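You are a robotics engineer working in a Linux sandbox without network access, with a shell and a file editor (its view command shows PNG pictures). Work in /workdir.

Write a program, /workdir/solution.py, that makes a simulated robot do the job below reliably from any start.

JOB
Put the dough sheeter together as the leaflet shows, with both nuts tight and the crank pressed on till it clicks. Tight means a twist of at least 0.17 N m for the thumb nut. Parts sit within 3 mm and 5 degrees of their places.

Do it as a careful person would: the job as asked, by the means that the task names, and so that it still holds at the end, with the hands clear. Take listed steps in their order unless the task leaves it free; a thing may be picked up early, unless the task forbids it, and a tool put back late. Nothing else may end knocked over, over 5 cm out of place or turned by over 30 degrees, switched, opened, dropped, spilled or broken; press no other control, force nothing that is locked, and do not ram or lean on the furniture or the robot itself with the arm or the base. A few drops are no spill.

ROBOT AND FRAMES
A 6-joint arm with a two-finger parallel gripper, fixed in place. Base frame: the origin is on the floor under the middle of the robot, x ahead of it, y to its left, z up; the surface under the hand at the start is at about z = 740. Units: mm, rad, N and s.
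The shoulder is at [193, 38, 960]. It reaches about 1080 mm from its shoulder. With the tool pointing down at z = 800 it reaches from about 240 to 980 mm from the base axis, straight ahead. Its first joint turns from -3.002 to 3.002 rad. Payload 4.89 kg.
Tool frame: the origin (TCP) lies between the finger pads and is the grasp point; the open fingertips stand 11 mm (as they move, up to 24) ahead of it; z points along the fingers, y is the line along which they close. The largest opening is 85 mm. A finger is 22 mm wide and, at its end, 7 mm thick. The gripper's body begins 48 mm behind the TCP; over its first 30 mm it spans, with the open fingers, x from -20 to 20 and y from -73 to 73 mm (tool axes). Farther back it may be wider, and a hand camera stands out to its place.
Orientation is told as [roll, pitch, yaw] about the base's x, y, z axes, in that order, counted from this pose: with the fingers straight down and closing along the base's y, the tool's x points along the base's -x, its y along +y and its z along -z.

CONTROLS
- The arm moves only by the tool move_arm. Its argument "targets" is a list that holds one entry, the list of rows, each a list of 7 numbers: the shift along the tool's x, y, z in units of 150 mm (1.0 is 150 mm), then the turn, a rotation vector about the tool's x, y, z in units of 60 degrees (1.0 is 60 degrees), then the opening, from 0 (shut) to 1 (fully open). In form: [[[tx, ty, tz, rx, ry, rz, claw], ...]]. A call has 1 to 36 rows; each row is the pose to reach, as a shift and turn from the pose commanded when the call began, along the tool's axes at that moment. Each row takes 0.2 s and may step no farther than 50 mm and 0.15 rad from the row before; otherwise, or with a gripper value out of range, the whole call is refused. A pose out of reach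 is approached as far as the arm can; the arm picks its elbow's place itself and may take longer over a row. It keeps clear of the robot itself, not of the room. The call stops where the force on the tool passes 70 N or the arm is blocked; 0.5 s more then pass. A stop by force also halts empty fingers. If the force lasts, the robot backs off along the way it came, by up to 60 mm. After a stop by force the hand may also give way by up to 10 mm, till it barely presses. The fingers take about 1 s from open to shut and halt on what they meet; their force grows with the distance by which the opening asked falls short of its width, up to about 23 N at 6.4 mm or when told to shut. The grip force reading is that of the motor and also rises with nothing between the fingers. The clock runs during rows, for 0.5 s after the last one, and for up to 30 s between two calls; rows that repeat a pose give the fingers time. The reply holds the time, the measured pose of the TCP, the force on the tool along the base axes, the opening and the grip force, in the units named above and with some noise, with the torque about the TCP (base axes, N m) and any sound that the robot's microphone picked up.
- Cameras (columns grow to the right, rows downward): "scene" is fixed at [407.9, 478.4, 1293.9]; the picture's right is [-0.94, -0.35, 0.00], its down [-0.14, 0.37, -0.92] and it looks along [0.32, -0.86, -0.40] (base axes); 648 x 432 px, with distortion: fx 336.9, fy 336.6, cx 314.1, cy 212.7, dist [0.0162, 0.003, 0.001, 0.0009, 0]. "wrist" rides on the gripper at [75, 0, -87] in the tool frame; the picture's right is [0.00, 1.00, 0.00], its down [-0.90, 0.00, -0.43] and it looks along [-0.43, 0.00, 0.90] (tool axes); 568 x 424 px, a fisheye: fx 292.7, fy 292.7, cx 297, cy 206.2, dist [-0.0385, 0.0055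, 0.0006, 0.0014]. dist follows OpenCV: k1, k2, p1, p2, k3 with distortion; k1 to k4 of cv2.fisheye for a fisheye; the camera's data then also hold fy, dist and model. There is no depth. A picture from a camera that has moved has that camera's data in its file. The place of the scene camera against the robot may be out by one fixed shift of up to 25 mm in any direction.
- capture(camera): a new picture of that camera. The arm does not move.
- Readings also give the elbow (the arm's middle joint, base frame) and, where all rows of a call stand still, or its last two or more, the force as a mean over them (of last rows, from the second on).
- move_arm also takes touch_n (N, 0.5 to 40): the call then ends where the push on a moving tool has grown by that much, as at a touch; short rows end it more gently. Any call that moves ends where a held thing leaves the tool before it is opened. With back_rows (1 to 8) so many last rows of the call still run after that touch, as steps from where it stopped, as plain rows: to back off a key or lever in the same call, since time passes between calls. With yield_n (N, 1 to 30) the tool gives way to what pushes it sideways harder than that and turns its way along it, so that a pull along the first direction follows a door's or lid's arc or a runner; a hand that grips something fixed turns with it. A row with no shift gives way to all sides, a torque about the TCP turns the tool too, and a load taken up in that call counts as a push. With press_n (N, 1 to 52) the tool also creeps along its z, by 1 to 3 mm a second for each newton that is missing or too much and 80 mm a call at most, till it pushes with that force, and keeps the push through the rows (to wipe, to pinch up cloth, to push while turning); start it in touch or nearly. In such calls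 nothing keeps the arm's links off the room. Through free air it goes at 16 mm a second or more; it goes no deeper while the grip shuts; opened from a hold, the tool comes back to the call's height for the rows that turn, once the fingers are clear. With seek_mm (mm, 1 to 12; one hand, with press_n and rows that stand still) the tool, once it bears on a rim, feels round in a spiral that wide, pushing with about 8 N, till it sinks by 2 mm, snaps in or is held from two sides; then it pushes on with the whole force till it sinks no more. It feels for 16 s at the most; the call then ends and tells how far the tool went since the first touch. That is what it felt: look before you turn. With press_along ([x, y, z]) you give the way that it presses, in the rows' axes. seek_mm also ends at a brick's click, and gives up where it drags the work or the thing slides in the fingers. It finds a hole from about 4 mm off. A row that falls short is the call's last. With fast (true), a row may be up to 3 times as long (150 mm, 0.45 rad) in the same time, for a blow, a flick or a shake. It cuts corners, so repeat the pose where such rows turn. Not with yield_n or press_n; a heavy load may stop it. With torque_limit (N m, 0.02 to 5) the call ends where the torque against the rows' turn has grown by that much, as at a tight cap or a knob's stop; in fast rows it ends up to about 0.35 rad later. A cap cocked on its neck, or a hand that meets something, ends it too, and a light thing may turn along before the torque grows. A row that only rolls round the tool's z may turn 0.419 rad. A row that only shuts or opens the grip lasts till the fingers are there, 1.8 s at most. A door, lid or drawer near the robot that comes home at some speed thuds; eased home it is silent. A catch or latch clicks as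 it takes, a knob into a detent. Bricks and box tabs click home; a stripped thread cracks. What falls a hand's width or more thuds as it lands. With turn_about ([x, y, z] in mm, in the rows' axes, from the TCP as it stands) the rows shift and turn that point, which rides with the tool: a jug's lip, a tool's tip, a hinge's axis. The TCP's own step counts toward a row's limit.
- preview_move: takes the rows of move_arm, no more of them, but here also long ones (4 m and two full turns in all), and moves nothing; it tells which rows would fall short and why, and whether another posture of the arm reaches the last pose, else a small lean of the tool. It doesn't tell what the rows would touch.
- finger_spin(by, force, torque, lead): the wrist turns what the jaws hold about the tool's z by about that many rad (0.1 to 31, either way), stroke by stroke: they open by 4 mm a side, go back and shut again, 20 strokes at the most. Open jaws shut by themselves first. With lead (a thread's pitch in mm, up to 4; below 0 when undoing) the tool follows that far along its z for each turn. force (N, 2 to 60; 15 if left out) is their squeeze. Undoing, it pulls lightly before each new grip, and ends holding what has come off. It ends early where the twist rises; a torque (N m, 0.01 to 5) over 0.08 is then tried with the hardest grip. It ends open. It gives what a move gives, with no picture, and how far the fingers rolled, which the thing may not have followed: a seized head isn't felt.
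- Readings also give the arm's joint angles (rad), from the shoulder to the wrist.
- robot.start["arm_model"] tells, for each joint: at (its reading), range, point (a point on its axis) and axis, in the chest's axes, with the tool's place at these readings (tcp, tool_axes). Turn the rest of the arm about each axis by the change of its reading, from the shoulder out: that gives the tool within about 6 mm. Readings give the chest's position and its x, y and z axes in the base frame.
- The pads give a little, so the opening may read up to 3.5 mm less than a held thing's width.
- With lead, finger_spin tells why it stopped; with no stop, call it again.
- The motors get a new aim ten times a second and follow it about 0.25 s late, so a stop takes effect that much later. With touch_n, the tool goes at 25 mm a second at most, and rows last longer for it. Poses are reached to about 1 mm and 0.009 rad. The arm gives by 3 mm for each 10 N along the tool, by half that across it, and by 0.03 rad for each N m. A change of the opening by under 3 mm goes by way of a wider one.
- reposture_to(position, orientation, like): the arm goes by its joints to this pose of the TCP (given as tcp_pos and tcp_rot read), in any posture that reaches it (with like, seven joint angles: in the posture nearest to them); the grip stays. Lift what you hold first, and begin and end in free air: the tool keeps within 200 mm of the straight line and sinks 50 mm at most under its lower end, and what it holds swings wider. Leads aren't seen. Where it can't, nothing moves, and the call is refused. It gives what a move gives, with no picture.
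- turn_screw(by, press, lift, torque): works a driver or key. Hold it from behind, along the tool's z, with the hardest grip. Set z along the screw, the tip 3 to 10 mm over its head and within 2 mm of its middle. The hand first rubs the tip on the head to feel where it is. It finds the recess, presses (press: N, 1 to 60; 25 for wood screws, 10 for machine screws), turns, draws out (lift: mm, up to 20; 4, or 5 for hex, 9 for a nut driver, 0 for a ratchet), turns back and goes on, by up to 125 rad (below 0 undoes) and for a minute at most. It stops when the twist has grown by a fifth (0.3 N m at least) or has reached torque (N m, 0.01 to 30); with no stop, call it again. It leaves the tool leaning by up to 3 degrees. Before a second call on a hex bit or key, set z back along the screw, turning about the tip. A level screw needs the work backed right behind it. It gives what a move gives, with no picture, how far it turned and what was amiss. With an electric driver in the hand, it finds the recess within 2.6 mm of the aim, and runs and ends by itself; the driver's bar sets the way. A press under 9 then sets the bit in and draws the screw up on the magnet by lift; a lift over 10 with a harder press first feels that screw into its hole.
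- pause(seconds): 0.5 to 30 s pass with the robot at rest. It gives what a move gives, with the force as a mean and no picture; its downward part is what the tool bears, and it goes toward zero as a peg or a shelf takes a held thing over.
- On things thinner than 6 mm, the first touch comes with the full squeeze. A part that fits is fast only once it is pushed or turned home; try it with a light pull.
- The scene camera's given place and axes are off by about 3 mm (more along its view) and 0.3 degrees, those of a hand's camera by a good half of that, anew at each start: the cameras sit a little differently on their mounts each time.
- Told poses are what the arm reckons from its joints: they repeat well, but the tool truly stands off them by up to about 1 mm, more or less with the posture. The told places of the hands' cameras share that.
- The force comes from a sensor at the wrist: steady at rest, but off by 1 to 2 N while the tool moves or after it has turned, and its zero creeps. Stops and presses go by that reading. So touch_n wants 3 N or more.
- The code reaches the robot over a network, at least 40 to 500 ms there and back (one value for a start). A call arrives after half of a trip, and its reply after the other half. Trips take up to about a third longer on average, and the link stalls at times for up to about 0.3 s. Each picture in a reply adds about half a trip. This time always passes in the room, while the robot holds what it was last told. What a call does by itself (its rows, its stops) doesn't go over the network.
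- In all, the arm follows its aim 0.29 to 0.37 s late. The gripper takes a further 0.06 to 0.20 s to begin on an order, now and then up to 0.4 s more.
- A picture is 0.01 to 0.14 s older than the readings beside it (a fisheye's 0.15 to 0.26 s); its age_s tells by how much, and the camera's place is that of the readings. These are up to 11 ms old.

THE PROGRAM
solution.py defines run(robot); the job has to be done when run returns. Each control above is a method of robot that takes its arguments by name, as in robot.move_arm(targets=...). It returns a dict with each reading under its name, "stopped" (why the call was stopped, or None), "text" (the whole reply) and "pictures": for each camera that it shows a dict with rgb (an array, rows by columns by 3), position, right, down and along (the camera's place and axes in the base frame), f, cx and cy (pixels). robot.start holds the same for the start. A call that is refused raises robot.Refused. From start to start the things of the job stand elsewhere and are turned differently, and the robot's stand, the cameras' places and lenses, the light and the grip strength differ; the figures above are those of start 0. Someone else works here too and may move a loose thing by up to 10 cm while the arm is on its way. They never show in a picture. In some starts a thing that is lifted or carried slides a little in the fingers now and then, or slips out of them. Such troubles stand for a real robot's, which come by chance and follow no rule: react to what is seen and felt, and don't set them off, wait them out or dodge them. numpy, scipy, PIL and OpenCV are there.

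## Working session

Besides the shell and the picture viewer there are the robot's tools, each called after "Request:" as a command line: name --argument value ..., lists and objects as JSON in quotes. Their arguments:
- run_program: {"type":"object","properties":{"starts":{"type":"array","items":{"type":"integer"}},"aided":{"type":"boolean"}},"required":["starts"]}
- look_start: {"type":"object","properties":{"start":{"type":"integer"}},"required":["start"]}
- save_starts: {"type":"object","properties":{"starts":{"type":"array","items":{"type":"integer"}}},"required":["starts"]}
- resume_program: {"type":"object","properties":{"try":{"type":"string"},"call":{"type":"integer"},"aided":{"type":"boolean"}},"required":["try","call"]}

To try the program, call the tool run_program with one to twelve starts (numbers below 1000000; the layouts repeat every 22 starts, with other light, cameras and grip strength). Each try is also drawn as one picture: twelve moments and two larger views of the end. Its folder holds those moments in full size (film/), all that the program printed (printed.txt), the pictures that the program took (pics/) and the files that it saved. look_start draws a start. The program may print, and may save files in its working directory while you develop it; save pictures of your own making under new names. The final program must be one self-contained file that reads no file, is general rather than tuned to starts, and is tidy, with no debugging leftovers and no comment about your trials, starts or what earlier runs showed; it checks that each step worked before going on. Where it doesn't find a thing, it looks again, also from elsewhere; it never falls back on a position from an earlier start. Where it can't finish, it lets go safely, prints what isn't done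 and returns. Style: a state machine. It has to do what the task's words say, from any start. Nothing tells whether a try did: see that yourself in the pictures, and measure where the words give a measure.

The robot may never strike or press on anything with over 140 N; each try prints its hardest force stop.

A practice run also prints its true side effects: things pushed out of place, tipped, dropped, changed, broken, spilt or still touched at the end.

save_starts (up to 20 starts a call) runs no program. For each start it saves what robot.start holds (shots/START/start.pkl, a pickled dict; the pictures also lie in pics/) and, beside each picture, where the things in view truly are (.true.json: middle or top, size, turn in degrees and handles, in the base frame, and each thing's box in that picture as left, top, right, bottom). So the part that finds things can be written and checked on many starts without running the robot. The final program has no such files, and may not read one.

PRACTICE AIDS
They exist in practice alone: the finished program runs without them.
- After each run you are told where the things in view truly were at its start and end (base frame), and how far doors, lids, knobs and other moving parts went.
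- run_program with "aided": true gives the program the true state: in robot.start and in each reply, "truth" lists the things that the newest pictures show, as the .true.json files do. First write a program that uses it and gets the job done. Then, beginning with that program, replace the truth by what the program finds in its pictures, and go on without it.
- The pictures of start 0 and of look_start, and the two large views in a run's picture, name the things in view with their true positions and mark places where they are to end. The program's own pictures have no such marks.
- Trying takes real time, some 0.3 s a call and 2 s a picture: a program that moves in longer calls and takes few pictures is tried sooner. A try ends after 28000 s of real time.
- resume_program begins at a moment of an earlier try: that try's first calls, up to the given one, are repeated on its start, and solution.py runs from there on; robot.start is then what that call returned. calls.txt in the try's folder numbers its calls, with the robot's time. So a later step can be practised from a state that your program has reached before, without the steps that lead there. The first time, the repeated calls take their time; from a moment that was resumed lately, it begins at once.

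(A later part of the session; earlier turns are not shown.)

Request:
run_program --starts '[44,46,47,48,49,50,51,52,53]'

```text
start 44: the program ran to its end; ended at 1289 s after 363 calls; force stops 0; side effects: none; picture: runs/021_start44/film.png
truly, at the start (base frame, mm): feed table middle [756.0, -345.0, 789.0], turned -127.0 degrees; take-off table middle [663.0, -314.0, 772.0], turned -137.0 degrees; flour pan middle [441.0, -848.0, 751.0], turned -174.0 degrees; bed block middle [878.0, -218.0, 751.0], turned -4.0 degrees; bed block middle [271.0, -442.0, 751.0], turned 109.0 degrees; gap block middle [878.0, -363.0, 761.0], turned 41.0 degrees; gap block middle [223.0, -497.0, 761.0], turned -96.0 degrees; top block middle [350.0, -623.0, 750.0], turned 172.0 degrees; top block middle [152.0, -543.0, 750.0], turned -11.0 degrees; plain roller middle [656.0, -180.0, 774.0], turned -44.0 degrees; drive roller middle [592.0, -138.0, 774.0], turned -34.0 degrees; finger guard middle [391.0, -669.0, 776.0], turned -136.0 degrees; cap bar middle [166.0, -607.0, 746.0], turned 131.0 degrees; cap bar middle [109.0, -691.0, 746.0], turned 59.0 degrees; thumb nut middle [430.0, -279.0, 748.0], turned -2.0 degrees; thumb nut middle [332.0, -542.0, 748.0], turned -139.0 degrees
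truly, at the end (base frame, mm): feed table middle [535.0, -485.0, 803.0], turned 45.0 degrees; take-off table middle [745.0, -138.0, 788.0], turned -21.0 degrees; flour pan middle [495.0, -446.0, 765.0], turned 45.0 degrees; bed block middle [878.0, -218.0, 751.0], turned -4.0 degrees; bed block middle [271.0, -442.0, 751.0], turned 109.0 degrees; gap block middle [878.0, -363.0, 761.0], turned 41.0 degrees; gap block middle [223.0, -497.0, 761.0], turned -96.0 degrees; top block middle [350.0, -623.0, 750.0], turned 172.0 degrees; top block middle [152.0, -543.0, 750.0], turned -11.0 degrees; plain roller middle [656.0, -180.0, 774.0], turned -47.0 degrees; drive roller middle [592.0, -138.0, 774.0], turned -54.0 degrees; finger guard middle [515.0, -465.0, 882.0], turned -135.0 degrees; cap bar middle [565.0, -375.0, 894.0], turned -135.0 degrees; cap bar middle [109.0, -691.0, 746.0], turned 59.0 degrees; thumb nut middle [544.0, -355.0, 908.0], turned -59.0 degrees; thumb nut middle [332.0, -542.0, 748.0], turned -139.0 degrees
group 0
flour pan: DROP row 8
take-off table: it has been moved
take-off table: DROP row 12
take-off table: it can't be made out
take-off table: it wasn't found
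take-off table: it wasn't found
take-off table: it wasn't found
take-off table: it wasn't found
take-off table: it can't be made out
take-off table: it wasn't found
FAILED take-off table
feed table: DROP row 1
finger guard: DROP row 1
left cap bar: DROP row 6
left thumb nut: DROP row 3
The dough sheeter is put together.

start 46: the program ran to its end; ended at 707 s after 234 calls; force stops 0; side effects: none; picture: runs/021_start46/film.png
truly, at the start (base frame, mm): feed table middle [777.0, -595.0, 789.0], turned 159.0 degrees; take-off table middle [692.0, -469.0, 772.0], turned -125.0 degrees; flour pan middle [268.0, -851.0, 751.0], turned 49.0 degrees; bed block middle [850.0, -364.0, 751.0], turned -33.0 degrees; bed block middle [289.0, -671.0, 751.0], turned -153.0 degrees; gap block middle [816.0, -511.0, 761.0], turned 50.0 degrees; gap block middle [337.0, -725.0, 761.0], turned 15.0 degrees; top block middle [348.0, -524.0, 750.0], turned 19.0 degrees; top block middle [116.0, -910.0, 750.0], turned -125.0 degrees; plain roller middle [593.0, -365.0, 774.0], turned -47.0 degrees; drive roller middle [531.0, -320.0, 774.0], turned -37.0 degrees; finger guard middle [367.0, -904.0, 776.0], turned -131.0 degrees; cap bar middle [156.0, -692.0, 746.0], turned 110.0 degrees; cap bar middle [167.0, -819.0, 746.0], turned -47.0 degrees; thumb nut middle [643.0, -674.0, 748.0], turned 46.0 degrees; thumb nut middle [535.0, -748.0, 748.0], turned 86.0 degrees
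truly, at the end (base frame, mm): feed table middle [777.0, -595.0, 789.0], turned 159.0 degrees; take-off table middle [695.0, -471.0, 772.0], turned -125.0 degrees; flour pan middle [268.0, -851.0, 751.0], turned 49.0 degrees; bed block middle [390.0, -692.0, 811.0], turned -135.0 degrees; bed block middle [530.0, -552.0, 811.0], turned -135.0 degrees; gap block middle [816.0, -511.0, 761.0], turned 50.0 degrees; gap block middle [792.0, -257.0, 761.0], turned 90.0 degrees; top block middle [348.0, -524.0, 750.0], turned 19.0 degrees; top block middle [116.0, -910.0, 750.0], turned -125.0 degrees; plain roller middle [593.0, -366.0, 774.0], turned 131.0 degrees; drive roller middle [449.0, -633.0, 822.0], turned -45.0 degrees; finger guard middle [367.0, -904.0, 776.0], turned -131.0 degrees; cap bar middle [156.0, -692.0, 746.0], turned 110.0 degrees; cap bar middle [167.0, -819.0, 746.0], turned -47.0 degrees; thumb nut middle [643.0, -674.0, 748.0], turned 46.0 degrees; thumb nut middle [535.0, -748.0, 748.0], turned 86.0 degrees
group 1
right bed block: DROP row 4
drive roller: DROP row 0
left gap block: DROP row 13
left gap block: it didn't go down to its seat
left gap block: it didn't go down to its seat
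left gap block: it didn't go down to its seat
left gap block: it didn't go down to its seat
left gap block: it didn't go down to its seat
left gap block: it didn't go down to its seat
left gap block: it didn't go down to its seat
left gap block: it didn't go down to its seat
FAILED left gap block
The dough sheeter is put together.

start 47: the program ran to its end; ended at 685 s after 241 calls; force stops 0; side effects: none; picture: runs/021_start47/film.png
truly, at the start (base frame, mm): feed table middle [707.0, -425.0, 789.0], turned -48.0 degrees; take-off table middle [614.0, -516.0, 772.0], turned 51.0 degrees; flour pan middle [199.0, -746.0, 751.0], turned -136.0 degrees; bed block middle [546.0, -433.0, 751.0], turned -37.0 degrees; bed block middle [446.0, -638.0, 751.0], turned 107.0 degrees; gap block middle [740.0, -331.0, 761.0], turned -149.0 degrees; gap block middle [356.0, -806.0, 761.0], turned -123.0 degrees; top block middle [62.0, -849.0, 750.0], turned -94.0 degrees; top block middle [37.0, -739.0, 750.0], turned -73.0 degrees; plain roller middle [560.0, -267.0, 774.0], turned -62.0 degrees; drive roller middle [511.0, -207.0, 774.0], turned -52.0 degrees; finger guard middle [234.0, -799.0, 776.0], turned -137.0 degrees; cap bar middle [133.0, -520.0, 746.0], turned -125.0 degrees; cap bar middle [91.0, -653.0, 746.0], turned -110.0 degrees; thumb nut middle [236.0, -375.0, 748.0], turned 79.0 degrees; thumb nut middle [169.0, -607.0, 748.0], turned 170.0 degrees
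truly, at the end (base frame, mm): feed table middle [707.0, -425.0, 789.0], turned -48.0 degrees; take-off table middle [614.0, -516.0, 772.0], turned 51.0 degrees; flour pan middle [199.0, -746.0, 751.0], turned -136.0 degrees; bed block middle [423.0, -445.0, 811.0], turned 45.0 degrees; bed block middle [283.0, -586.0, 811.0], turned -135.0 degrees; gap block middle [740.0, -331.0, 761.0], turned -149.0 degrees; gap block middle [356.0, -806.0, 761.0], turned -123.0 degrees; top block middle [62.0, -849.0, 750.0], turned -94.0 degrees; plain roller middle [560.0, -267.0, 774.0], turned 116.0 degrees; drive roller middle [342.0, -527.0, 822.0], turned -45.0 degrees; finger guard middle [373.0, -536.0, 882.0], turned -135.0 degrees; cap bar middle [423.0, -446.0, 894.0], turned -135.0 degrees; cap bar middle [91.0, -653.0, 746.0], turned -110.0 degrees; thumb nut middle [236.0, -375.0, 748.0], turned 79.0 degrees; thumb nut middle [169.0, -607.0, 748.0], turned 170.0 degrees; crank middle [238.0, -632.0, 795.0], turned -45.0 degrees
group 2
left bed block: DROP row 7
finger guard: DROP row 0
finger guard: it didn't go down to its seat
finger guard: it didn't go down to its seat
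finger guard: it didn't go down to its seat
finger guard: it didn't go down to its seat
left cap bar: DROP row 1
crank: DROP row 1
The dough sheeter is put together.

start 48: the program ran to its end; ended at 2247 s after 612 calls; force stops 0; side effects: none; picture: runs/021_start48/film.png
truly, at the start (base frame, mm): feed table middle [703.0, -513.0, 789.0], turned -47.0 degrees; take-off table middle [616.0, -413.0, 772.0], turned -133.0 degrees; flour pan middle [247.0, -775.0, 751.0], turned -135.0 degrees; bed block middle [797.0, -404.0, 751.0], turned -130.0 degrees; bed block middle [482.0, -772.0, 751.0], turned 169.0 degrees; gap block middle [527.0, -707.0, 761.0], turned 152.0 degrees; gap block middle [101.0, -638.0, 761.0], turned -51.0 degrees; top block middle [121.0, -885.0, 750.0], turned -6.0 degrees; top block middle [151.0, -725.0, 750.0], turned 167.0 degrees; plain roller middle [563.0, -310.0, 774.0], turned -47.0 degrees; drive roller middle [501.0, -265.0, 774.0], turned -37.0 degrees; finger guard middle [254.0, -867.0, 776.0], turned -143.0 degrees; cap bar middle [225.0, -659.0, 746.0], turned -147.0 degrees; cap bar middle [324.0, -958.0, 746.0], turned 145.0 degrees; thumb nut middle [148.0, -600.0, 748.0], turned -145.0 degrees; thumb nut middle [260.0, -544.0, 748.0], turned -59.0 degrees
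truly, at the end (base frame, mm): feed table middle [464.0, -626.0, 803.0], turned -135.0 degrees; take-off table middle [821.0, -392.0, 778.0], turned 169.0 degrees; flour pan middle [241.0, -771.0, 751.0], turned -137.0 degrees; bed block middle [798.0, -426.0, 751.0], turned -126.0 degrees; bed block middle [482.0, -772.0, 751.0], turned 169.0 degrees; gap block middle [527.0, -707.0, 761.0], turned 152.0 degrees; gap block middle [101.0, -638.0, 761.0], turned -51.0 degrees; top block middle [697.0, -141.0, 750.0], turned 90.0 degrees; top block middle [112.0, -695.0, 750.0], turned 174.0 degrees; plain roller middle [563.0, -310.0, 774.0], turned -47.0 degrees; drive roller middle [501.0, -265.0, 774.0], turned -37.0 degrees; finger guard middle [250.0, -828.0, 752.0], turned -142.0 degrees; cap bar middle [494.0, -517.0, 894.0], turned -135.0 degrees; cap bar middle [324.0, -958.0, 746.0], turned 145.0 degrees; thumb nut middle [148.0, -600.0, 748.0], turned -145.0 degrees; thumb nut middle [474.0, -496.0, 908.0], turned -40.0 degrees
group 0
flour pan: DROP row 4
flour pan: the fingers didn't get hold of it
flour pan: there is no way to grip it
flour pan: there is no way to grip it
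flour pan: there is no way to grip it
flour pan: there is no way to grip it
FAILED flour pan
take-off table: DROP row 6
take-off table: it can't be made out
take-off table: it wasn't found
take-off table: it can't be made out
take-off table: it can't be made out
take-off table: it wasn't found
take-off table: it can't be made out
take-off table: it can't be made out
take-off table: it wasn't found
FAILED take-off table
feed table: DROP row 2
finger guard: DROP row 6
finger guard: there is no way to grip it
finger guard: it can't be made out
finger guard: there is no way to grip it
finger guard: it can't be made out
finger guard: it can't be made out
finger guard: it can't be made out
finger guard: there is no way to grip it
finger guard: it can't be made out
finger guard: it can't be made out
FAILED finger guard
left cap bar: DROP row 6
left thumb nut: DROP row 3
The dough sheeter is put together.

start 49: the program ran to its end; ended at 316 s after 101 calls; force stops 0; side effects: none; picture: runs/021_start49/film.png
truly, at the start (base frame, mm): feed table middle [874.0, -367.0, 789.0], turned -131.0 degrees; take-off table middle [762.0, -337.0, 772.0], turned 43.0 degrees; flour pan middle [410.0, -717.0, 751.0], turned -122.0 degrees; bed block middle [778.0, -461.0, 751.0], turned -2.0 degrees; bed block middle [398.0, -449.0, 751.0], turned -121.0 degrees; gap block middle [1042.0, -355.0, 761.0], turned -123.0 degrees; gap block middle [639.0, -701.0, 761.0], turned -106.0 degrees; top block middle [361.0, -578.0, 750.0], turned 21.0 degrees; top block middle [539.0, -892.0, 750.0], turned 14.0 degrees; plain roller middle [715.0, -264.0, 774.0], turned -48.0 degrees; drive roller middle [654.0, -218.0, 774.0], turned -38.0 degrees; finger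 guard middle [454.0, -790.0, 776.0], turned -140.0 degrees; cap bar middle [143.0, -697.0, 746.0], turned 3.0 degrees; cap bar middle [320.0, -673.0, 746.0], turned 124.0 degrees; thumb nut middle [695.0, -604.0, 748.0], turned -6.0 degrees; thumb nut middle [257.0, -531.0, 748.0], turned -159.0 degrees
truly, at the end (base frame, mm): feed table middle [874.0, -367.0, 789.0], turned -131.0 degrees; take-off table middle [762.0, -337.0, 772.0], turned 43.0 degrees; flour pan middle [410.0, -717.0, 751.0], turned -122.0 degrees; bed block middle [838.0, -67.0, 752.0], turned -45.0 degrees; bed block middle [636.0, -446.0, 811.0], turned -135.0 degrees; gap block middle [1042.0, -355.0, 761.0], turned -123.0 degrees; gap block middle [639.0, -701.0, 761.0], turned -106.0 degrees; top block middle [361.0, -578.0, 750.0], turned 21.0 degrees; top block middle [539.0, -892.0, 750.0], turned 14.0 degrees; plain roller middle [715.0, -264.0, 774.0], turned -48.0 degrees; drive roller middle [654.0, -218.0, 774.0], turned -38.0 degrees; finger guard middle [454.0, -790.0, 776.0], turned -140.0 degrees; cap bar middle [143.0, -697.0, 746.0], turned 3.0 degrees; cap bar middle [320.0, -673.0, 746.0], turned 124.0 degrees; thumb nut middle [695.0, -604.0, 748.0], turned -6.0 degrees; thumb nut middle [257.0, -531.0, 748.0], turned -159.0 degrees
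group 1
right bed block: DROP row 14
right bed block: it has been moved
right bed block: it has been moved
right bed block: it has been moved
right bed block: it has been moved
FAILED right bed block
The dough sheeter is put together.

start 50: the program ran to its end; ended at 2084 s after 641 calls; force stops 0; side effects: none; picture: runs/021_start50/film.png
truly, at the start (base frame, mm): feed table middle [561.0, -608.0, 789.0], turned -141.0 degrees; take-off table middle [644.0, -383.0, 772.0], turned -21.0 degrees; flour pan middle [258.0, -705.0, 751.0], turned -131.0 degrees; bed block middle [768.0, -288.0, 751.0], turned 135.0 degrees; bed block middle [427.0, -785.0, 751.0], turned 119.0 degrees; gap block middle [788.0, -440.0, 761.0], turned -42.0 degrees; gap block middle [328.0, -361.0, 761.0], turned 164.0 degrees; top block middle [121.0, -792.0, 750.0], turned -61.0 degrees; top block middle [39.0, -807.0, 750.0], turned -24.0 degrees; plain roller middle [583.0, -227.0, 774.0], turned -44.0 degrees; drive roller middle [518.0, -186.0, 774.0], turned -34.0 degrees; finger guard middle [318.0, -778.0, 776.0], turned -135.0 degrees; cap bar middle [191.0, -477.0, 746.0], turned 116.0 degrees; cap bar middle [151.0, -664.0, 746.0], turned 66.0 degrees; thumb nut middle [178.0, -587.0, 748.0], turned -27.0 degrees; thumb nut middle [433.0, -710.0, 748.0], turned -41.0 degrees
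truly, at the end (base frame, mm): feed table middle [548.0, -592.0, 777.0], turned -142.0 degrees; take-off table middle [625.0, -399.0, 769.0], turned -47.0 degrees; flour pan middle [256.0, -707.0, 751.0], turned -118.0 degrees; bed block middle [768.0, -288.0, 751.0], turned 135.0 degrees; bed block middle [427.0, -785.0, 751.0], turned 119.0 degrees; gap block middle [784.0, -159.0, 761.0], turned -90.0 degrees; gap block middle [328.0, -361.0, 761.0], turned 164.0 degrees; top block middle [121.0, -792.0, 750.0], turned -61.0 degrees; top block middle [39.0, -807.0, 750.0], turned -24.0 degrees; plain roller middle [583.0, -227.0, 774.0], turned -44.0 degrees; drive roller middle [518.0, -186.0, 774.0], turned -34.0 degrees; finger guard middle [444.0, -536.0, 882.0], turned -135.0 degrees; cap bar middle [191.0, -477.0, 746.0], turned 116.0 degrees; cap bar middle [155.0, -688.0, 752.0], turned 1.0 degrees; thumb nut middle [178.0, -587.0, 748.0], turned -27.0 degrees; thumb nut middle [433.0, -710.0, 748.0], turned -41.0 degrees
group 0
flour pan: DROP row 4
FAILED flour pan
take-off table: DROP row 7
take-off table: there is no way to grip it
take-off table: there is no way to grip it
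take-off table: there is no way to grip it
take-off table: there is no way to grip it
take-off table: there is no way to grip it
take-off table: there is no way to grip it
take-off table: there is no way to grip it
take-off table: there is no way to grip it
FAILED take-off table
feed table: DROP row 1
feed table: it can't be made out
feed table: it can't be made out
feed table: it wasn't found
feed table: it wasn't found
feed table: it wasn't found
feed table: it can't be made out
feed table: it can't be made out
feed table: it isn't where it was
feed table: it wasn't found
FAILED feed table
finger guard: DROP row 0
left cap bar: DROP row 10
left cap bar: stopped in row 5: the held thing left the tool; the commanded pose is now the measured one
FAILED left cap bar
The dough sheeter is put together.

start 51: the program ran to its end; ended at 1230 s after 398 calls; force stops 0; side effects: none; picture: runs/021_start51/film.png
truly, at the start (base frame, mm): feed table middle [785.0, -329.0, 789.0], turned -120.0 degrees; take-off table middle [627.0, -247.0, 772.0], turned -134.0 degrees; flour pan middle [448.0, -671.0, 751.0], turned 46.0 degrees; bed block middle [800.0, -144.0, 751.0], turned 47.0 degrees; bed block middle [309.0, -299.0, 751.0], turned -77.0 degrees; gap block middle [666.0, -463.0, 761.0], turned -1.0 degrees; gap block middle [226.0, -669.0, 761.0], turned 114.0 degrees; top block middle [147.0, -720.0, 750.0], turned -44.0 degrees; top block middle [-17.0, -667.0, 750.0], turned 100.0 degrees; plain roller middle [589.0, -167.0, 774.0], turned -47.0 degrees; drive roller middle [527.0, -122.0, 774.0], turned -37.0 degrees; finger guard middle [327.0, -704.0, 776.0], turned -134.0 degrees; cap bar middle [284.0, -610.0, 746.0], turned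 34.0 degrees; cap bar middle [187.0, -493.0, 746.0], turned -79.0 degrees; thumb nut middle [138.0, -443.0, 748.0], turned 2.0 degrees; thumb nut middle [240.0, -384.0, 748.0], turned -135.0 degrees
truly, at the end (base frame, mm): feed table middle [785.0, -329.0, 789.0], turned -120.0 degrees; take-off table middle [627.0, -247.0, 772.0], turned -134.0 degrees; flour pan middle [448.0, -671.0, 751.0], turned 46.0 degrees; bed block middle [354.0, -516.0, 811.0], turned 45.0 degrees; gap block middle [666.0, -463.0, 761.0], turned -1.0 degrees; gap block middle [226.0, -669.0, 761.0], turned 114.0 degrees; top block middle [147.0, -720.0, 750.0], turned -44.0 degrees; top block middle [-17.0, -667.0, 750.0], turned 100.0 degrees; plain roller middle [589.0, -168.0, 774.0], turned -48.0 degrees; drive roller middle [412.0, -457.0, 822.0], turned -45.0 degrees; finger guard middle [444.0, -466.0, 882.0], turned -135.0 degrees; cap bar middle [284.0, -610.0, 746.0], turned 34.0 degrees; cap bar middle [495.0, -376.0, 894.0], turned -135.0 degrees; thumb nut middle [138.0, -443.0, 748.0], turned 2.0 degrees; crank middle [7.0, -583.0, 752.0], turned 16.0 degrees; guard rest middle [327.0, -705.0, 751.0], turned -134.0 degrees
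group 2
left bed block: it has been moved
left bed block: DROP row 1
finger guard: DROP row 1
left cap bar: DROP row 3
crank: DROP row 10
crank: it isn't where it was
crank: it can't be made out
crank: it can't be made out
crank: it can't be made out
crank: it isn't where it was
crank: it can't be made out
crank: it can't be made out
crank: it can't be made out
crank: it isn't where it was
FAILED crank
The dough sheeter is put together.

start 52: the program ran to its end; ended at 1346 s after 408 calls; force stops 0; side effects: none; picture: runs/021_start52/film.png
truly, at the start (base frame, mm): feed table middle [614.0, -571.0, 789.0], turned -116.0 degrees; take-off table middle [781.0, -412.0, 772.0], turned -77.0 degrees; flour pan middle [310.0, -703.0, 751.0], turned -127.0 degrees; bed block middle [732.0, -257.0, 751.0], turned -170.0 degrees; bed block middle [189.0, -704.0, 751.0], turned -45.0 degrees; gap block middle [767.0, -186.0, 761.0], turned -20.0 degrees; gap block middle [501.0, -667.0, 761.0], turned 136.0 degrees; top block middle [237.0, -660.0, 750.0], turned -115.0 degrees; top block middle [283.0, -621.0, 750.0], turned 53.0 degrees; plain roller middle [605.0, -225.0, 774.0], turned -42.0 degrees; drive roller middle [539.0, -186.0, 774.0], turned -32.0 degrees; finger guard middle [399.0, -756.0, 776.0], turned -143.0 degrees; cap bar middle [206.0, -575.0, 746.0], turned 155.0 degrees; cap bar middle [316.0, -395.0, 746.0], turned 148.0 degrees; thumb nut middle [396.0, -309.0, 748.0], turned -139.0 degrees; thumb nut middle [110.0, -566.0, 748.0], turned 70.0 degrees
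truly, at the end (base frame, mm): feed table middle [614.0, -571.0, 789.0], turned -116.0 degrees; take-off table middle [781.0, -412.0, 772.0], turned -77.0 degrees; flour pan middle [310.0, -704.0, 751.0], turned -127.0 degrees; bed block middle [354.0, -586.0, 811.0], turned -135.0 degrees; gap block middle [494.0, -446.0, 843.0], turned -135.0 degrees; gap block middle [355.0, -586.0, 843.0], turned -135.0 degrees; top block middle [237.0, -660.0, 750.0], turned -115.0 degrees; top block middle [310.0, -717.0, 769.0], turned 17.0 degrees; plain roller middle [424.0, -516.0, 865.0], turned 135.0 degrees; drive roller middle [412.0, -528.0, 822.0], turned -45.0 degrees; finger guard middle [399.0, -756.0, 776.0], turned -143.0 degrees; cap bar middle [206.0, -575.0, 746.0], turned 155.0 degrees; cap bar middle [316.0, -395.0, 746.0], turned 148.0 degrees; thumb nut middle [396.0, -309.0, 748.0], turned -139.0 degrees; thumb nut middle [110.0, -566.0, 748.0], turned 70.0 degrees; crank middle [54.0, -617.0, 775.0], turned 78.0 degrees
group 1
right bed block: DROP row 12
drive roller: DROP row 3
left gap block: DROP row 10
plain roller: DROP row 11
left top block: DROP row 11
left top block: it can't be made out
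left top block: it can't be made out
left top block: it can't be made out
left top block: it can't be made out
left top block: it can't be made out
left top block: it can't be made out
left top block: it can't be made out
left top block: it can't be made out
FAILED left top block
The dough sheeter is put together.

start 53: the program ran to its end; ended at 953 s after 313 calls; force stops 0; side effects: none; picture: runs/021_start53/film.png
truly, at the start (base frame, mm): feed table middle [786.0, -493.0, 789.0], turned 73.0 degrees; take-off table middle [710.0, -375.0, 772.0], turned -134.0 degrees; flour pan middle [371.0, -751.0, 751.0], turned -135.0 degrees; bed block middle [903.0, -352.0, 751.0], turned -166.0 degrees; bed block middle [217.0, -703.0, 751.0], turned -114.0 degrees; gap block middle [823.0, -363.0, 761.0], turned -134.0 degrees; gap block middle [296.0, -864.0, 761.0], turned 138.0 degrees; top block middle [665.0, -685.0, 750.0], turned 12.0 degrees; top block middle [284.0, -723.0, 750.0], turned -69.0 degrees; plain roller middle [678.0, -272.0, 774.0], turned -46.0 degrees; drive roller middle [614.0, -228.0, 774.0], turned -35.0 degrees; finger guard middle [511.0, -799.0, 776.0], turned -130.0 degrees; cap bar middle [414.0, -422.0, 746.0], turned 137.0 degrees; cap bar middle [354.0, -658.0, 746.0], turned 163.0 degrees; thumb nut middle [555.0, -368.0, 748.0], turned 125.0 degrees; thumb nut middle [702.0, -601.0, 748.0], turned -84.0 degrees
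truly, at the end (base frame, mm): feed table middle [786.0, -493.0, 789.0], turned 73.0 degrees; take-off table middle [710.0, -375.0, 772.0], turned -134.0 degrees; flour pan middle [257.0, -625.0, 751.0], turned -90.0 degrees; bed block middle [460.0, -622.0, 811.0], turned -135.0 degrees; bed block middle [600.0, -481.0, 811.0], turned -135.0 degrees; gap block middle [823.0, -363.0, 761.0], turned -134.0 degrees; gap block middle [296.0, -864.0, 761.0], turned 138.0 degrees; top block middle [665.0, -685.0, 750.0], turned 12.0 degrees; top block middle [284.0, -723.0, 750.0], turned -69.0 degrees; plain roller middle [678.0, -272.0, 774.0], turned 133.0 degrees; drive roller middle [519.0, -562.0, 822.0], turned -45.0 degrees; finger guard middle [490.0, -767.0, 754.0], turned -142.0 degrees; cap bar middle [600.0, -482.0, 894.0], turned -135.0 degrees; cap bar middle [355.0, -658.0, 746.0], turned 164.0 degrees; thumb nut middle [555.0, -368.0, 748.0], turned 125.0 degrees; thumb nut middle [702.0, -601.0, 748.0], turned -84.0 degrees
group 2
left bed block: DROP row 7
left bed block: stopped in row 7: the held thing left the tool; the commanded pose is now the measured one
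finger guard: DROP row 4
finger guard: there is no way to grip it
finger guard: there is no way to grip it
finger guard: there is no way to grip it
finger guard: there is no way to grip it
finger guard: there is no way to grip it
finger guard: there is no way to grip it
finger guard: there is no way to grip it
finger guard: there is no way to grip it
FAILED finger guard
left cap bar: DROP row 1
left cap bar: stopped in row 1: the held thing left the tool; the commanded pose is now the measured one
crank: DROP row 5
The dough sheeter is put together.
```

```bash
cd /workdir/dev; cat dv.py sh.py; cat src/3_vision.py
```

```text
"""offline helpers: loads the sources into this module"""
import glob,pickle,json,time,sys,os
exec(compile(''.join(open(f).read() for f in sorted(glob.glob('/workdir/dev/src/[1-9]*.py'))),'core','exec'))
np.set_printoptions(suppress=True,precision=2,linewidth=170)
def toolpose(d):
    T=shift(d['tcp_pos']); T[:3,:3]=Rotation.from_euler('xyz',d['tcp_rot']).as_matrix()@np.diag([-1.,1,-1]); return T
def startpic(s):
    d=pickle.load(open(f'/workdir/shots/{s}/start.pkl','rb')); T=toolpose(d); cam=Camera(d['pictures']['wrist'],T)
    return Picture(d['pictures']['wrist'],T,85,cam)
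def snaps(pat,cam):
    out=[]
    for f in sorted(glob.glob('/workdir/runs/'+pat)):
        d=pickle.load(open(f,'rb')); p=Picture(d,toolpose(d),d['last']['gripper_width'],cam); p.name=f.split('/')[-1]; out.append(p)
    return out
KINDS={s.kind.name:s.kind for s in STEPS}
def truth(s):
    T={}
    for c in ['scene','wrist']:
        for t in json.load(open(f'/workdir/shots/{s%22}/pics/000_{c}.true.json'))['things']: T[tuple(t['centre'])]=t
    out=[]
    for c,t in T.items():
        k=KINDS[t['name']]; yaw=t['yaw']-{'plain roller':90,'drive roller':100.2}.get(k.name,0)
        out.append(Thing(k,shift(c)@turn(Z,yaw)@shift(-k.shape.middle)))
    return out
def yawof(T): return np.degrees(np.arctan2(T[1,0],T[0,0]))
def overlay(p,things,centre=None,half=100,sc=3,others=(),label='',free=False):
    c=p.project(things[0].middle) if centre is None else np.array(centre)
    o=np.round(c)-[half,half*.75]
    im=np.clip(p.data['rgb']*p.camera.gains*(1-.35*(1-p.free[...,None])*[0,1,0] if free else 1),0,255)[:,:,::-1].astype(np.uint8)
    im=cv2.warpAffine(im,np.array([[sc,0,-o[0]*sc],[0,sc,-o[1]*sc]],float),(int(2*half*sc),int(1.5*half*sc)),flags=cv2.INTER_CUBIC)
    im=(255*(im/255.)**.8).astype(np.uint8)
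    for t in things:
        for u in (p.outline(t.kind.shape,t.pose,[x for x in [*things,*others] if x is not t])[1]-o)*sc: cv2.circle(im,(int(u[0]*16),int(u[1]*16)),10,(255,0,255),-1,cv2.LINE_AA,4)
    im=im[::-1,::-1].copy(); cv2.putText(im,label,(4,14),0,.45,(0,0,0),3); cv2.putText(im,label,(4,14),0,.45,(0,255,255),1); return im
def grid(ims,cols,out='/workdir/v/m.png'):
    h=max(i.shape[0] for i in ims);w=max(i.shape[1] for i in ims); ims=[cv2.copyMakeBorder(i,0,h-i.shape[0]+2,0,w-i.shape[1]+2,0) for i in ims]
    while len(ims)%cols: ims.append(ims[0]*0)
    cv2.imwrite(out,np.vstack([np.hstack(ims[i:i+cols]) for i in range(0,len(ims),cols)]))
def loadroom(f):
    d=pickle.load(open(f,'rb')); r=Room(); r.height=d['h']; r.corners=d['c']; r.frame=Thing(FRAME,d['f']); r.leaflet=[Thing(LEAFLET,d['l'])]; r.loose=[Thing(KINDS[n],p,.6) for n,p in d['loose']]
    for t in r.leaflet+r.loose: r.note_stand(t)
    return r
def rundir(r): return glob.glob(f'/workdir/runs/{r}*')[0] if not os.path.isdir(f'/workdir/runs/{r}') else f'/workdir/runs/{r}'
def jobat(r,n):
    """the last state saved at or before call n"""
    fs=[f for f in sorted(glob.glob(rundir(r)+'/state_*.pkl'),key=os.path.getmtime) if int(os.path.basename(f).split('_')[1])<=n]; return load_job(fs[-1])
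def pic(r,n,cam):
    d=pickle.load(open(glob.glob(rundir(r)+'/pic_%03d_*.pkl'%n)[0],'rb')); p=Picture(d,d['tool'],d['width'],cam); p.n=n; return p
def picnums(r,tag='*'): return sorted(int(os.path.basename(f).split('_')[1]) for f in glob.glob(rundir(r)+f'/pic_*_{tag}.pkl'))
def edge_report(shape,obs,reach=4,least=15):
    """obs: (pose, picture, others); prints how far each straight edge is off"""
    G={}
    for pose,p,others in obs:
        pts,px,nm=p.outline(shape,pose,others)
        if not len(pts): continue
        off,st=p.nearest_edges(px,nm,reach); sl=p.slopes(pts,nm)@pose[:3,:3]; loc=apply(inverse(pose),pts)
        for l,o,s,g in zip(loc,off,st,sl):
            k=norm(shape.fixed_edges[:,:3]-l,axis=1)
            if k.min()>.01 or s<6: continue
            d=abs(shape.fixed_edges[k.argmin(),3:])
            if d.max()<.9999: continue
            G.setdefault(tuple('*' if d[i]>.5 else float(round(l[i],2)) for i in range(3)),[]).append((*g,o,p.n))
    for k,v in sorted(G.items(),key=lambda kv:str(kv[0])):
        v=np.array(v)
        if len(v)<least: continue
        w=np.ones(len(v))
        for _ in range(8):
            H=v[:,:3].T@(v[:,:3]*w[:,None])+np.eye(3)*.01*len(v); x=np.linalg.solve(H,v[:,:3].T@(v[:,3]*w)); r=v[:,3]-v[:,:3]@x; w=1/(1+(r/.5)**2)
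        sd=np.sqrt(np.diag(inverse(H))*len(v))*.3
        print('  ',k,'n',len(v),'views',len(set(v[:,4])),' '.join('%s%+.2f(%.1f)'%('xyz'[i],x[i],sd[i]) for i in range(3) if k[i]!='*'),'res %.2f'%np.median(abs(r)))
six=_six; __all__=[k for k in globals() if not k.startswith("__")]
"""sh.py run n[:half] ... : overlay of the known things on pictures"""
from dv import *
ims=[]
for a in sys.argv[1:]:
    if '_' in a: r=a; continue
    n,half=(list(map(int,a.split(':')))+[0])[:2]; j=jobat(r,n); p=pic(r,n,j.arm.camera)
    th=([j.part] if j.part else [])+j.room.things(j.part)
    ims.append(overlay(p,th,centre=None if half else (284,212),half=half or 284,sc=(460 if len(sys.argv)<7 else 310)/(half or 284),label=f'{r} {n}'))
grid(ims,2 if len(ims)<5 else 3)
# ----------------------------------------------------------------------------------------- vision

WOOD = np.array([200.0, 165.0, 115.0])  # pictures are balanced so that the table has this colour
ANY_HUE = (-180, 180)
COLOURS = {  # ranges of hue, saturation and brightness
    "wood": [((26, 46), (0.27, 0.56), (85, 999)), ((26, 62), (0.2, 0.45), (190, 999))],
    "pale": [((-20, 80), (0, 0.25), (85, 999)), (ANY_HUE, (0, 0.12), (150, 999))],
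    "grey": [(ANY_HUE, (0, 0.27), (0, 999))],
    "dark": [(ANY_HUE, (0, 0.36), (0, 125))],
    "teal": [((130, 212), (0.1, 1), (15, 999))],
    "blue": [((208, 250), (0.3, 1), (30, 999))],
    "green": [((75, 140), (0.28, 1), (20, 999))],
    "red": [((-20, 14), (0.42, 1), (40, 999))],
    "orange": [((14, 31), (0.6, 1), (70, 999)), ((14, 36), (0.52, 1), (195, 999))],
    "yellow": [((32, 65), (0.54, 1), (50, 999))],
}
SEEN, SURE = 0.42, 0.62  # the likeness from which a thing counts as seen, and from which no better match is sought
EDGE_WAYS = 8  # edges are sorted into so many directions
ON_TABLE = np.array([20, 20, 0, 0, 0, 20.0])  # how freely a fit may shift and turn a thing
ANYHOW = np.array([5, 5, 5, 8, 8, 8.0])


def hue_saturation_value(image):
    return cv2.split(cv2.cvtColor(image.astype(np.float32), cv2.COLOR_RGB2HSV))


class Camera:
    """What all pictures of the hand's camera share: its place on the tool and its colour cast."""

    def __init__(self, data, tool):
        pose = shift(data["position"])
        pose[:3, :3] = Rotation.from_matrix(np.c_[data["right"], data["down"], data["along"]]).as_matrix()
        self.mount = inverse(tool) @ pose
        hue, saturation, value = hue_saturation_value(cv2.blur(data["rgb"], (5, 5)))
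        warm = (hue > 20) & (hue < 50) & (saturation < 0.6) & (value > 0.6 * np.percentile(value, 80))
        wood = warm & (saturation > 0.75 * np.percentile(saturation[warm], 90))
        self.gains = WOOD / np.median(data["rgb"][wood], axis=0)


class Picture:
    """A picture of the hand's camera."""

    def __init__(self, data, tool, opening, camera):
        self.data, self.tool, self.camera = data, tool, camera
        self.image = cv2.GaussianBlur((data["rgb"] * camera.gains).astype(np.float32), (0, 0), 0.7)
        self.size = np.array(self.image.shape[1::-1])
        self.free = np.zeros(self.image.shape[:2], np.uint8)  # 1 where the hand isn't in the way
        cv2.circle(self.free, (int(data["cx"]), int(data["cy"])), int(1.03 * data["f"]), 1, -1)
        cv2.rectangle(self.free, (0, 0), tuple(self.size - 1), 0, 6)
        body = hand(opening).at(tool)
        for points in body.lattice((-1, 0, 1))[hand(opening).centres[:, 2] > -80]:
            cv2.fillConvexPoly(self.free, cv2.convexHull(self.project(points).astype(np.int32)), 0)
        self.free = cv2.erode(self.free, np.ones((7, 7)))
        self.masks = {}

    @property
    def pose(self):
        return self.tool @ self.camera.mount

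    def project(self, points):
        local = apply(inverse(self.pose), points)
        off_axis = np.maximum(norm(local[..., :2], axis=-1), 1e-9)
        angle = np.arctan2(off_axis, local[..., 2])
        scale = angle * np.polyval([*self.data["dist"][::-1], 1], angle ** 2) / off_axis
        return local[..., :2] * scale[..., None] * (self.data["f"], self.data["fy"]) + (self.data["cx"], self.data["cy"])

    @staticmethod
    def sample(layer, pixels, how=cv2.INTER_LINEAR):
        """The layer's values at rows of pixels, 0 beyond the picture."""
        return cv2.remap(layer, pixels.astype(np.float32), None, how)

    def shows(self, points, others=()):
        """For each point, whether it is in view, with neither the hand nor the other things before it."""
        if not len(points):
            return np.zeros(0, bool)
        seen = self.sample(self.free, self.project(points)[None])[0] > 0
        for other in others:
            seen[seen] = ~other.hides(points[seen], origin(self.pose))
        return seen

    def mask(self, colour):
        if colour not in self.masks:
            hue, saturation, value = hue_saturation_value(self.image)
            inside = [((hue - first) % 360 <= last - first) & (weakest <= saturation) & (saturation <= strongest)
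                      & (darkest <= value) & (value <= brightest)
                      for (first, last), (weakest, strongest), (darkest, brightest) in COLOURS[colour]]
            self.masks[colour] = np.any(inside, axis=0).astype(np.uint8)
        return self.masks[colour]

    def colours(self, colour, points, others=()):
        """For those of the points that are in view, whether they have the colour."""
        return list(self.sample(self.mask(colour), self.project(points)[None])[0][self.shows(points, others)])

    @cached_property
    def edge_nearness(self):
        """For each direction, how near every pixel is to an edge that runs in it: from 255 on one to 0 far off."""
        slopes = np.stack([cv2.Sobel(self.image, -1, 1, 0), cv2.Sobel(self.image, -1, 0, 1)])
        steepest = (slopes ** 2).sum(0).argmax(2)[None, :, :, None]
        across, down = np.take_along_axis(slopes, steepest, 3)[..., 0]
        least = max(20, 2.5 * np.median(np.hypot(across, down)[self.free > 0]))
        edges = cv2.Canny(across.astype(np.int16), down.astype(np.int16), least, 1.8 * least, L2gradient=True) > 0
        ways = np.arctan2(down, across)
        blank = [~edges | (abs(np.sin(ways - np.pi * k / EDGE_WAYS)) > 0.42) for k in range(EDGE_WAYS)]
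        distances = np.array([cv2.distanceTransform(each.astype(np.uint8), cv2.DIST_L2, 3) for each in blank])
        return (255 * (1 - distances.clip(0, 3.5) / 3.5)).astype(np.uint8)

    def outline(self, shape, pose, others=()):
        """The shape's edges in view: their points, their pixels and their normals in the picture."""
        edges = shape.edges(apply(inverse(pose), origin(self.pose)))
        points = apply(pose, edges[:, :3])
        pixels = self.project(points)
        along = self.project(apply(pose, edges[:, :3] + edges[:, 3:])) - pixels
        lengths = norm(along, axis=1)
        keep = self.shows(points, others) & (lengths * norm(points - origin(self.pose), axis=1) > 0.2 * self.data["f"])
        return points[keep], pixels[keep], along[keep, ::-1] * (1, -1) / lengths[keep, None]

    def slopes(self, points, normals):
        """How many pixels each point goes along its normal for 1 mm along x, y and z."""
        return ((self.project(points + np.eye(3)[:, None]) - self.project(points)) * normals).sum(2).T

    def nearest_edges(self, pixels, normals, reach):
        """How far along each normal the best edge within reach lies, and how strong it is."""
        steps = np.arange(-reach - 1, reach + 1.01, 0.5)
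        lines = pixels[:, None] + normals[:, None] * steps[:, None]
        beside = (normals[:, ::-1] * (1, -1))[:, None]
        profiles = sum(self.sample(self.image, lines + k * beside, cv2.INTER_CUBIC) for k in (-1, 0, 1)) / 3
        slopes = norm(profiles[:, 2:] - profiles[:, :-2], axis=2)
        before, here, after, steps = slopes[:, :-2], slopes[:, 1:-1], slopes[:, 2:], steps[2:-2]
        peaks = here * ((here >= before) & (here > after))
        best = (np.arange(len(pixels)), (np.sqrt(peaks) * np.exp(-0.6 * (steps / reach) ** 2)).argmax(1))
        bend = np.minimum(before[best] - 2 * here[best] + after[best], -1e-6)
        return steps[best[1]] + np.clip(0.25 * (before[best] - after[best]) / bend, -0.5, 0.5), peaks[best]


def motion_slopes(points, slopes, pivot):
    """Picture.slopes for the six ways in which a body can shift and turn about the pivot."""
    slopes = slopes @ pivot[:3, :3]
    return np.c_[slopes, np.radians(np.cross(apply(inverse(pivot), points), slopes))]


def fit(shape, pose, pictures, freedom, others=(), pivot=None, reaches=(3, 2, 2, 1.5), mount_freedom=(0,) * 6):
    """Moves the pose until the shape's edges lie on those of the pictures.

    The freedom tells how far the pose may be off, along and about the pivot's axes. With a
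    mount_freedom, the camera's place on the tool is set right in the same go.
    """
    pivot = shift(apply(pose, shape.middle)) if pivot is None else pivot
    scales = np.r_[freedom, mount_freedom]
    total = np.zeros(12)
    for reach in reaches:
        stiffness, pull = np.eye(12), -total
        for picture in pictures:
            points, pixels, normals = picture.outline(shape, pose, others)
            if len(points):
                offsets, strengths = picture.nearest_edges(pixels, normals, reach)
                weights = np.clip((strengths - 3) / 15, 0, 1) / (1 + (3 * offsets / reach) ** 2) ** 2
                slopes = picture.slopes(points, normals)
                rows = np.c_[motion_slopes(points, slopes, pivot), -motion_slopes(points, slopes, picture.pose)] * scales
                stiffness += rows.T @ (rows * weights[:, None])
                pull += rows.T @ (offsets * weights)
        step = np.linalg.solve(stiffness, pull)
        total += step
        pose = about(pivot, twist(step[:6] * scales[:6])) @ pose
        pictures[0].camera.mount = pictures[0].camera.mount @ twist(step[6:] * scales[6:])
    return pose


def likeness(kind, pose, pictures, others=()):
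    """How well the pictures show such a thing at this pose, from 0 to 1: by its edges and its colours."""
    patch = kind.patch or kind.shape.hull
    sizes = patch.halves.prod(1)
    inner = apply(pose, np.vstack(patch.lattice((-0.6, 0, 0.6))[sizes > sizes.max() / 8]))
    on_edge, in_colour, marked = [False] * 5, [0.0], [0.5]
    for picture in pictures:
        _, pixels, normals = picture.outline(kind.shape, pose, others)
        if len(pixels):
            offsets, strengths = picture.nearest_edges(pixels, normals, 3)
            on_edge += list((abs(offsets) < 1) & (strengths > 6))
        in_colour += picture.colours(kind.colour, inner, others)
        if kind.mark:
            marked += picture.colours(kind.mark[0], apply(pose, kind.mark[1]), others)
    return np.mean(on_edge) * min(1, np.mean(in_colour) / 0.6) * min(1, 0.3 + np.mean(marked))


def best_pictures(thing, pictures, others=(), count=3):
    """The pictures that show most of the thing from near by."""
    worth = [picture.shows(thing.corners, others).mean() ** 2 / norm(thing.middle - origin(picture.pose))
             for picture in pictures]
    return [pictures[k] for k in np.argsort(worth)[::-1][:count] if worth[k] >= 0.4 * max(worth)]


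class Chart:
    """A square piece of the table, as a grid onto which pictures are laid."""

    def __init__(self, centre, half, cell=3.0):
        self.cell, self.corner = cell, np.asarray(centre[:2]) - half
        steps = np.arange(0, 2 * half, cell)
        self.places = self.corner + np.stack(np.meshgrid(steps, steps), -1)

    def cells(self, points):
        return np.round((np.asarray(points)[..., :2] - self.corner) / self.cell).astype(np.int32)

    def share(self, colour, pictures, height):
        """For each cell at this height, how far the pictures show the colour; steep views count most."""
        points = np.dstack([self.places, np.full(self.places.shape[:2], height)])
        votes, weights = 0, 1e-3
        for picture in pictures:
            rays, pixels = origin(picture.pose) - points, picture.project(points)
            weight = picture.sample(picture.free, pixels) * (rays[..., 2] / norm(rays, axis=2)) ** 8
            votes = votes + weight * picture.sample(picture.mask(colour), pixels)
            weights = weights + weight
        return (votes / weights).astype(np.float32)


def colour_guesses(kind, rest, headings, pictures, chart, count, allowed):
    """The poses at which a thing resting so would best cover a patch of its colour."""
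    patch = (kind.patch or kind.shape.hull).at(rest)
    share = chart.share(kind.colour, pictures, np.average(patch.centres[:, 2], weights=patch.halves.prod(1)))
    share[~allowed] *= 0.6  # a pale floor is no pale part
    stencil = Chart((0, 0), chart.cell * int(norm(patch.lattice((-1, 1))[..., :2], axis=2).max() / chart.cell + 7),
                    chart.cell)
    scores = np.empty((len(headings), *share.shape), np.float32)
    for layer, heading in zip(scores, headings):
        inside = np.zeros(stencil.places.shape[:2], np.float32)
        for corners in patch.at(turn(Z, heading)).lattice((-1, 1)):
            cv2.fillConvexPoly(inside, cv2.convexHull(stencil.cells(corners)), 1)
        around = cv2.dilate(inside, np.ones((9, 9))) - cv2.dilate(inside, np.ones((3, 3)))
        kernel = inside / inside.sum() - around / around.sum()
        layer[:] = allowed * cv2.filter2D(share, -1, kernel, borderType=cv2.BORDER_CONSTANT)
    guesses = []
    while len(guesses) < count and scores.max() > 0.15:
        heading, row, column = np.unravel_index(scores.argmax(), scores.shape)
        guesses.append((shift((*chart.places[row, column], 0)) @ turn(Z, headings[heading]) @ rest, scores.max()))
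        scores[:, norm(chart.places - chart.places[row, column], axis=2) < np.clip(kind.shape.radius, 25, 50)] = 0
    return guesses


def edge_guesses(shape, pose, pictures, pivot, span, count=2):
    """The poses that lay most edges on edges, of those shifted in the pivot's xy plane and turned about its z."""
    step = max(1.5, shape.radius / 70)
    shifts = step * np.array(list(itertools.product(range(-6, 7), repeat=2)))
    guesses = []
    for angle in np.linspace(-span, span, 1 + 2 * round(np.radians(span) * shape.radius / (1.3 * step))):
        turned = about(pivot, turn(Z, angle)) @ pose
        hits = [np.zeros((3, len(shifts)))]
        for picture in pictures:
            points, pixels, normals = (column[::2] for column in picture.outline(shape, turned))
            moves = np.stack([picture.project(points + axis) - pixels for axis in pivot[:3, :2].T], 1)
            spots = np.clip(np.round(pixels[:, None] + shifts @ moves), 0, picture.size - 1).astype(int)
            ways = np.round(np.arctan2(normals[:, 1], normals[:, 0]) * EDGE_WAYS / np.pi).astype(int) % EDGE_WAYS
            hits.append(picture.edge_nearness[ways[:, None], spots[..., 1], spots[..., 0]])
        scores = np.vstack(hits).mean(0)
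        guesses.append((scores.max(), shift(pivot[:3, :2] @ shifts[scores.argmax()]) @ turned))
    return [pose for _, pose in sorted(guesses, key=lambda guess: -guess[0])[:count]]


def best_fit(kind, guesses, pictures, others, span, freedom=ON_TABLE):
    """The thing as it best fits the pictures near any of the guesses, turned by up to span."""
    poses = []
    for guess in guesses:
        starts = [guess, fit(kind.shape, guess, pictures, freedom, others, reaches=(9, 7, 5)),
                  *edge_guesses(kind.shape, guess, pictures[:2], shift(apply(guess, kind.shape.middle)), span)]
        poses += [fit(kind.shape, start, pictures, freedom, others) for start in starts]
    return max((Thing(kind, pose, likeness(kind, pose, pictures, others)) for pose in poses), key=lambda t: t.score)


def find(kind, rests, pictures, chart, count, allowed, others, headings=range(0, 360, 10)):
    """Things of this kind that the pictures may show on the allowed cells of the chart."""
    for rest in rests:
        for guess, contrast in colour_guesses(kind, rest, headings, pictures, chart, count, allowed):
            reverse = about(shift(apply(guess, kind.shape.middle)), turn(Z, 180)) @ guess
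            best = best_pictures(Thing(kind, guess), pictures, others)
            rough = best_fit(kind, [guess] if kind.reversible(rest) else [guess, reverse], best, others,
                             min(90, 2200 / kind.shape.radius))
            thing = best_fit(kind, [rough.pose], best, others, 0) if rough.score > 0.25 else rough
            thing.score *= min(1, 0.4 + contrast)
            yield thing
            if thing.score > SURE:
                break
```

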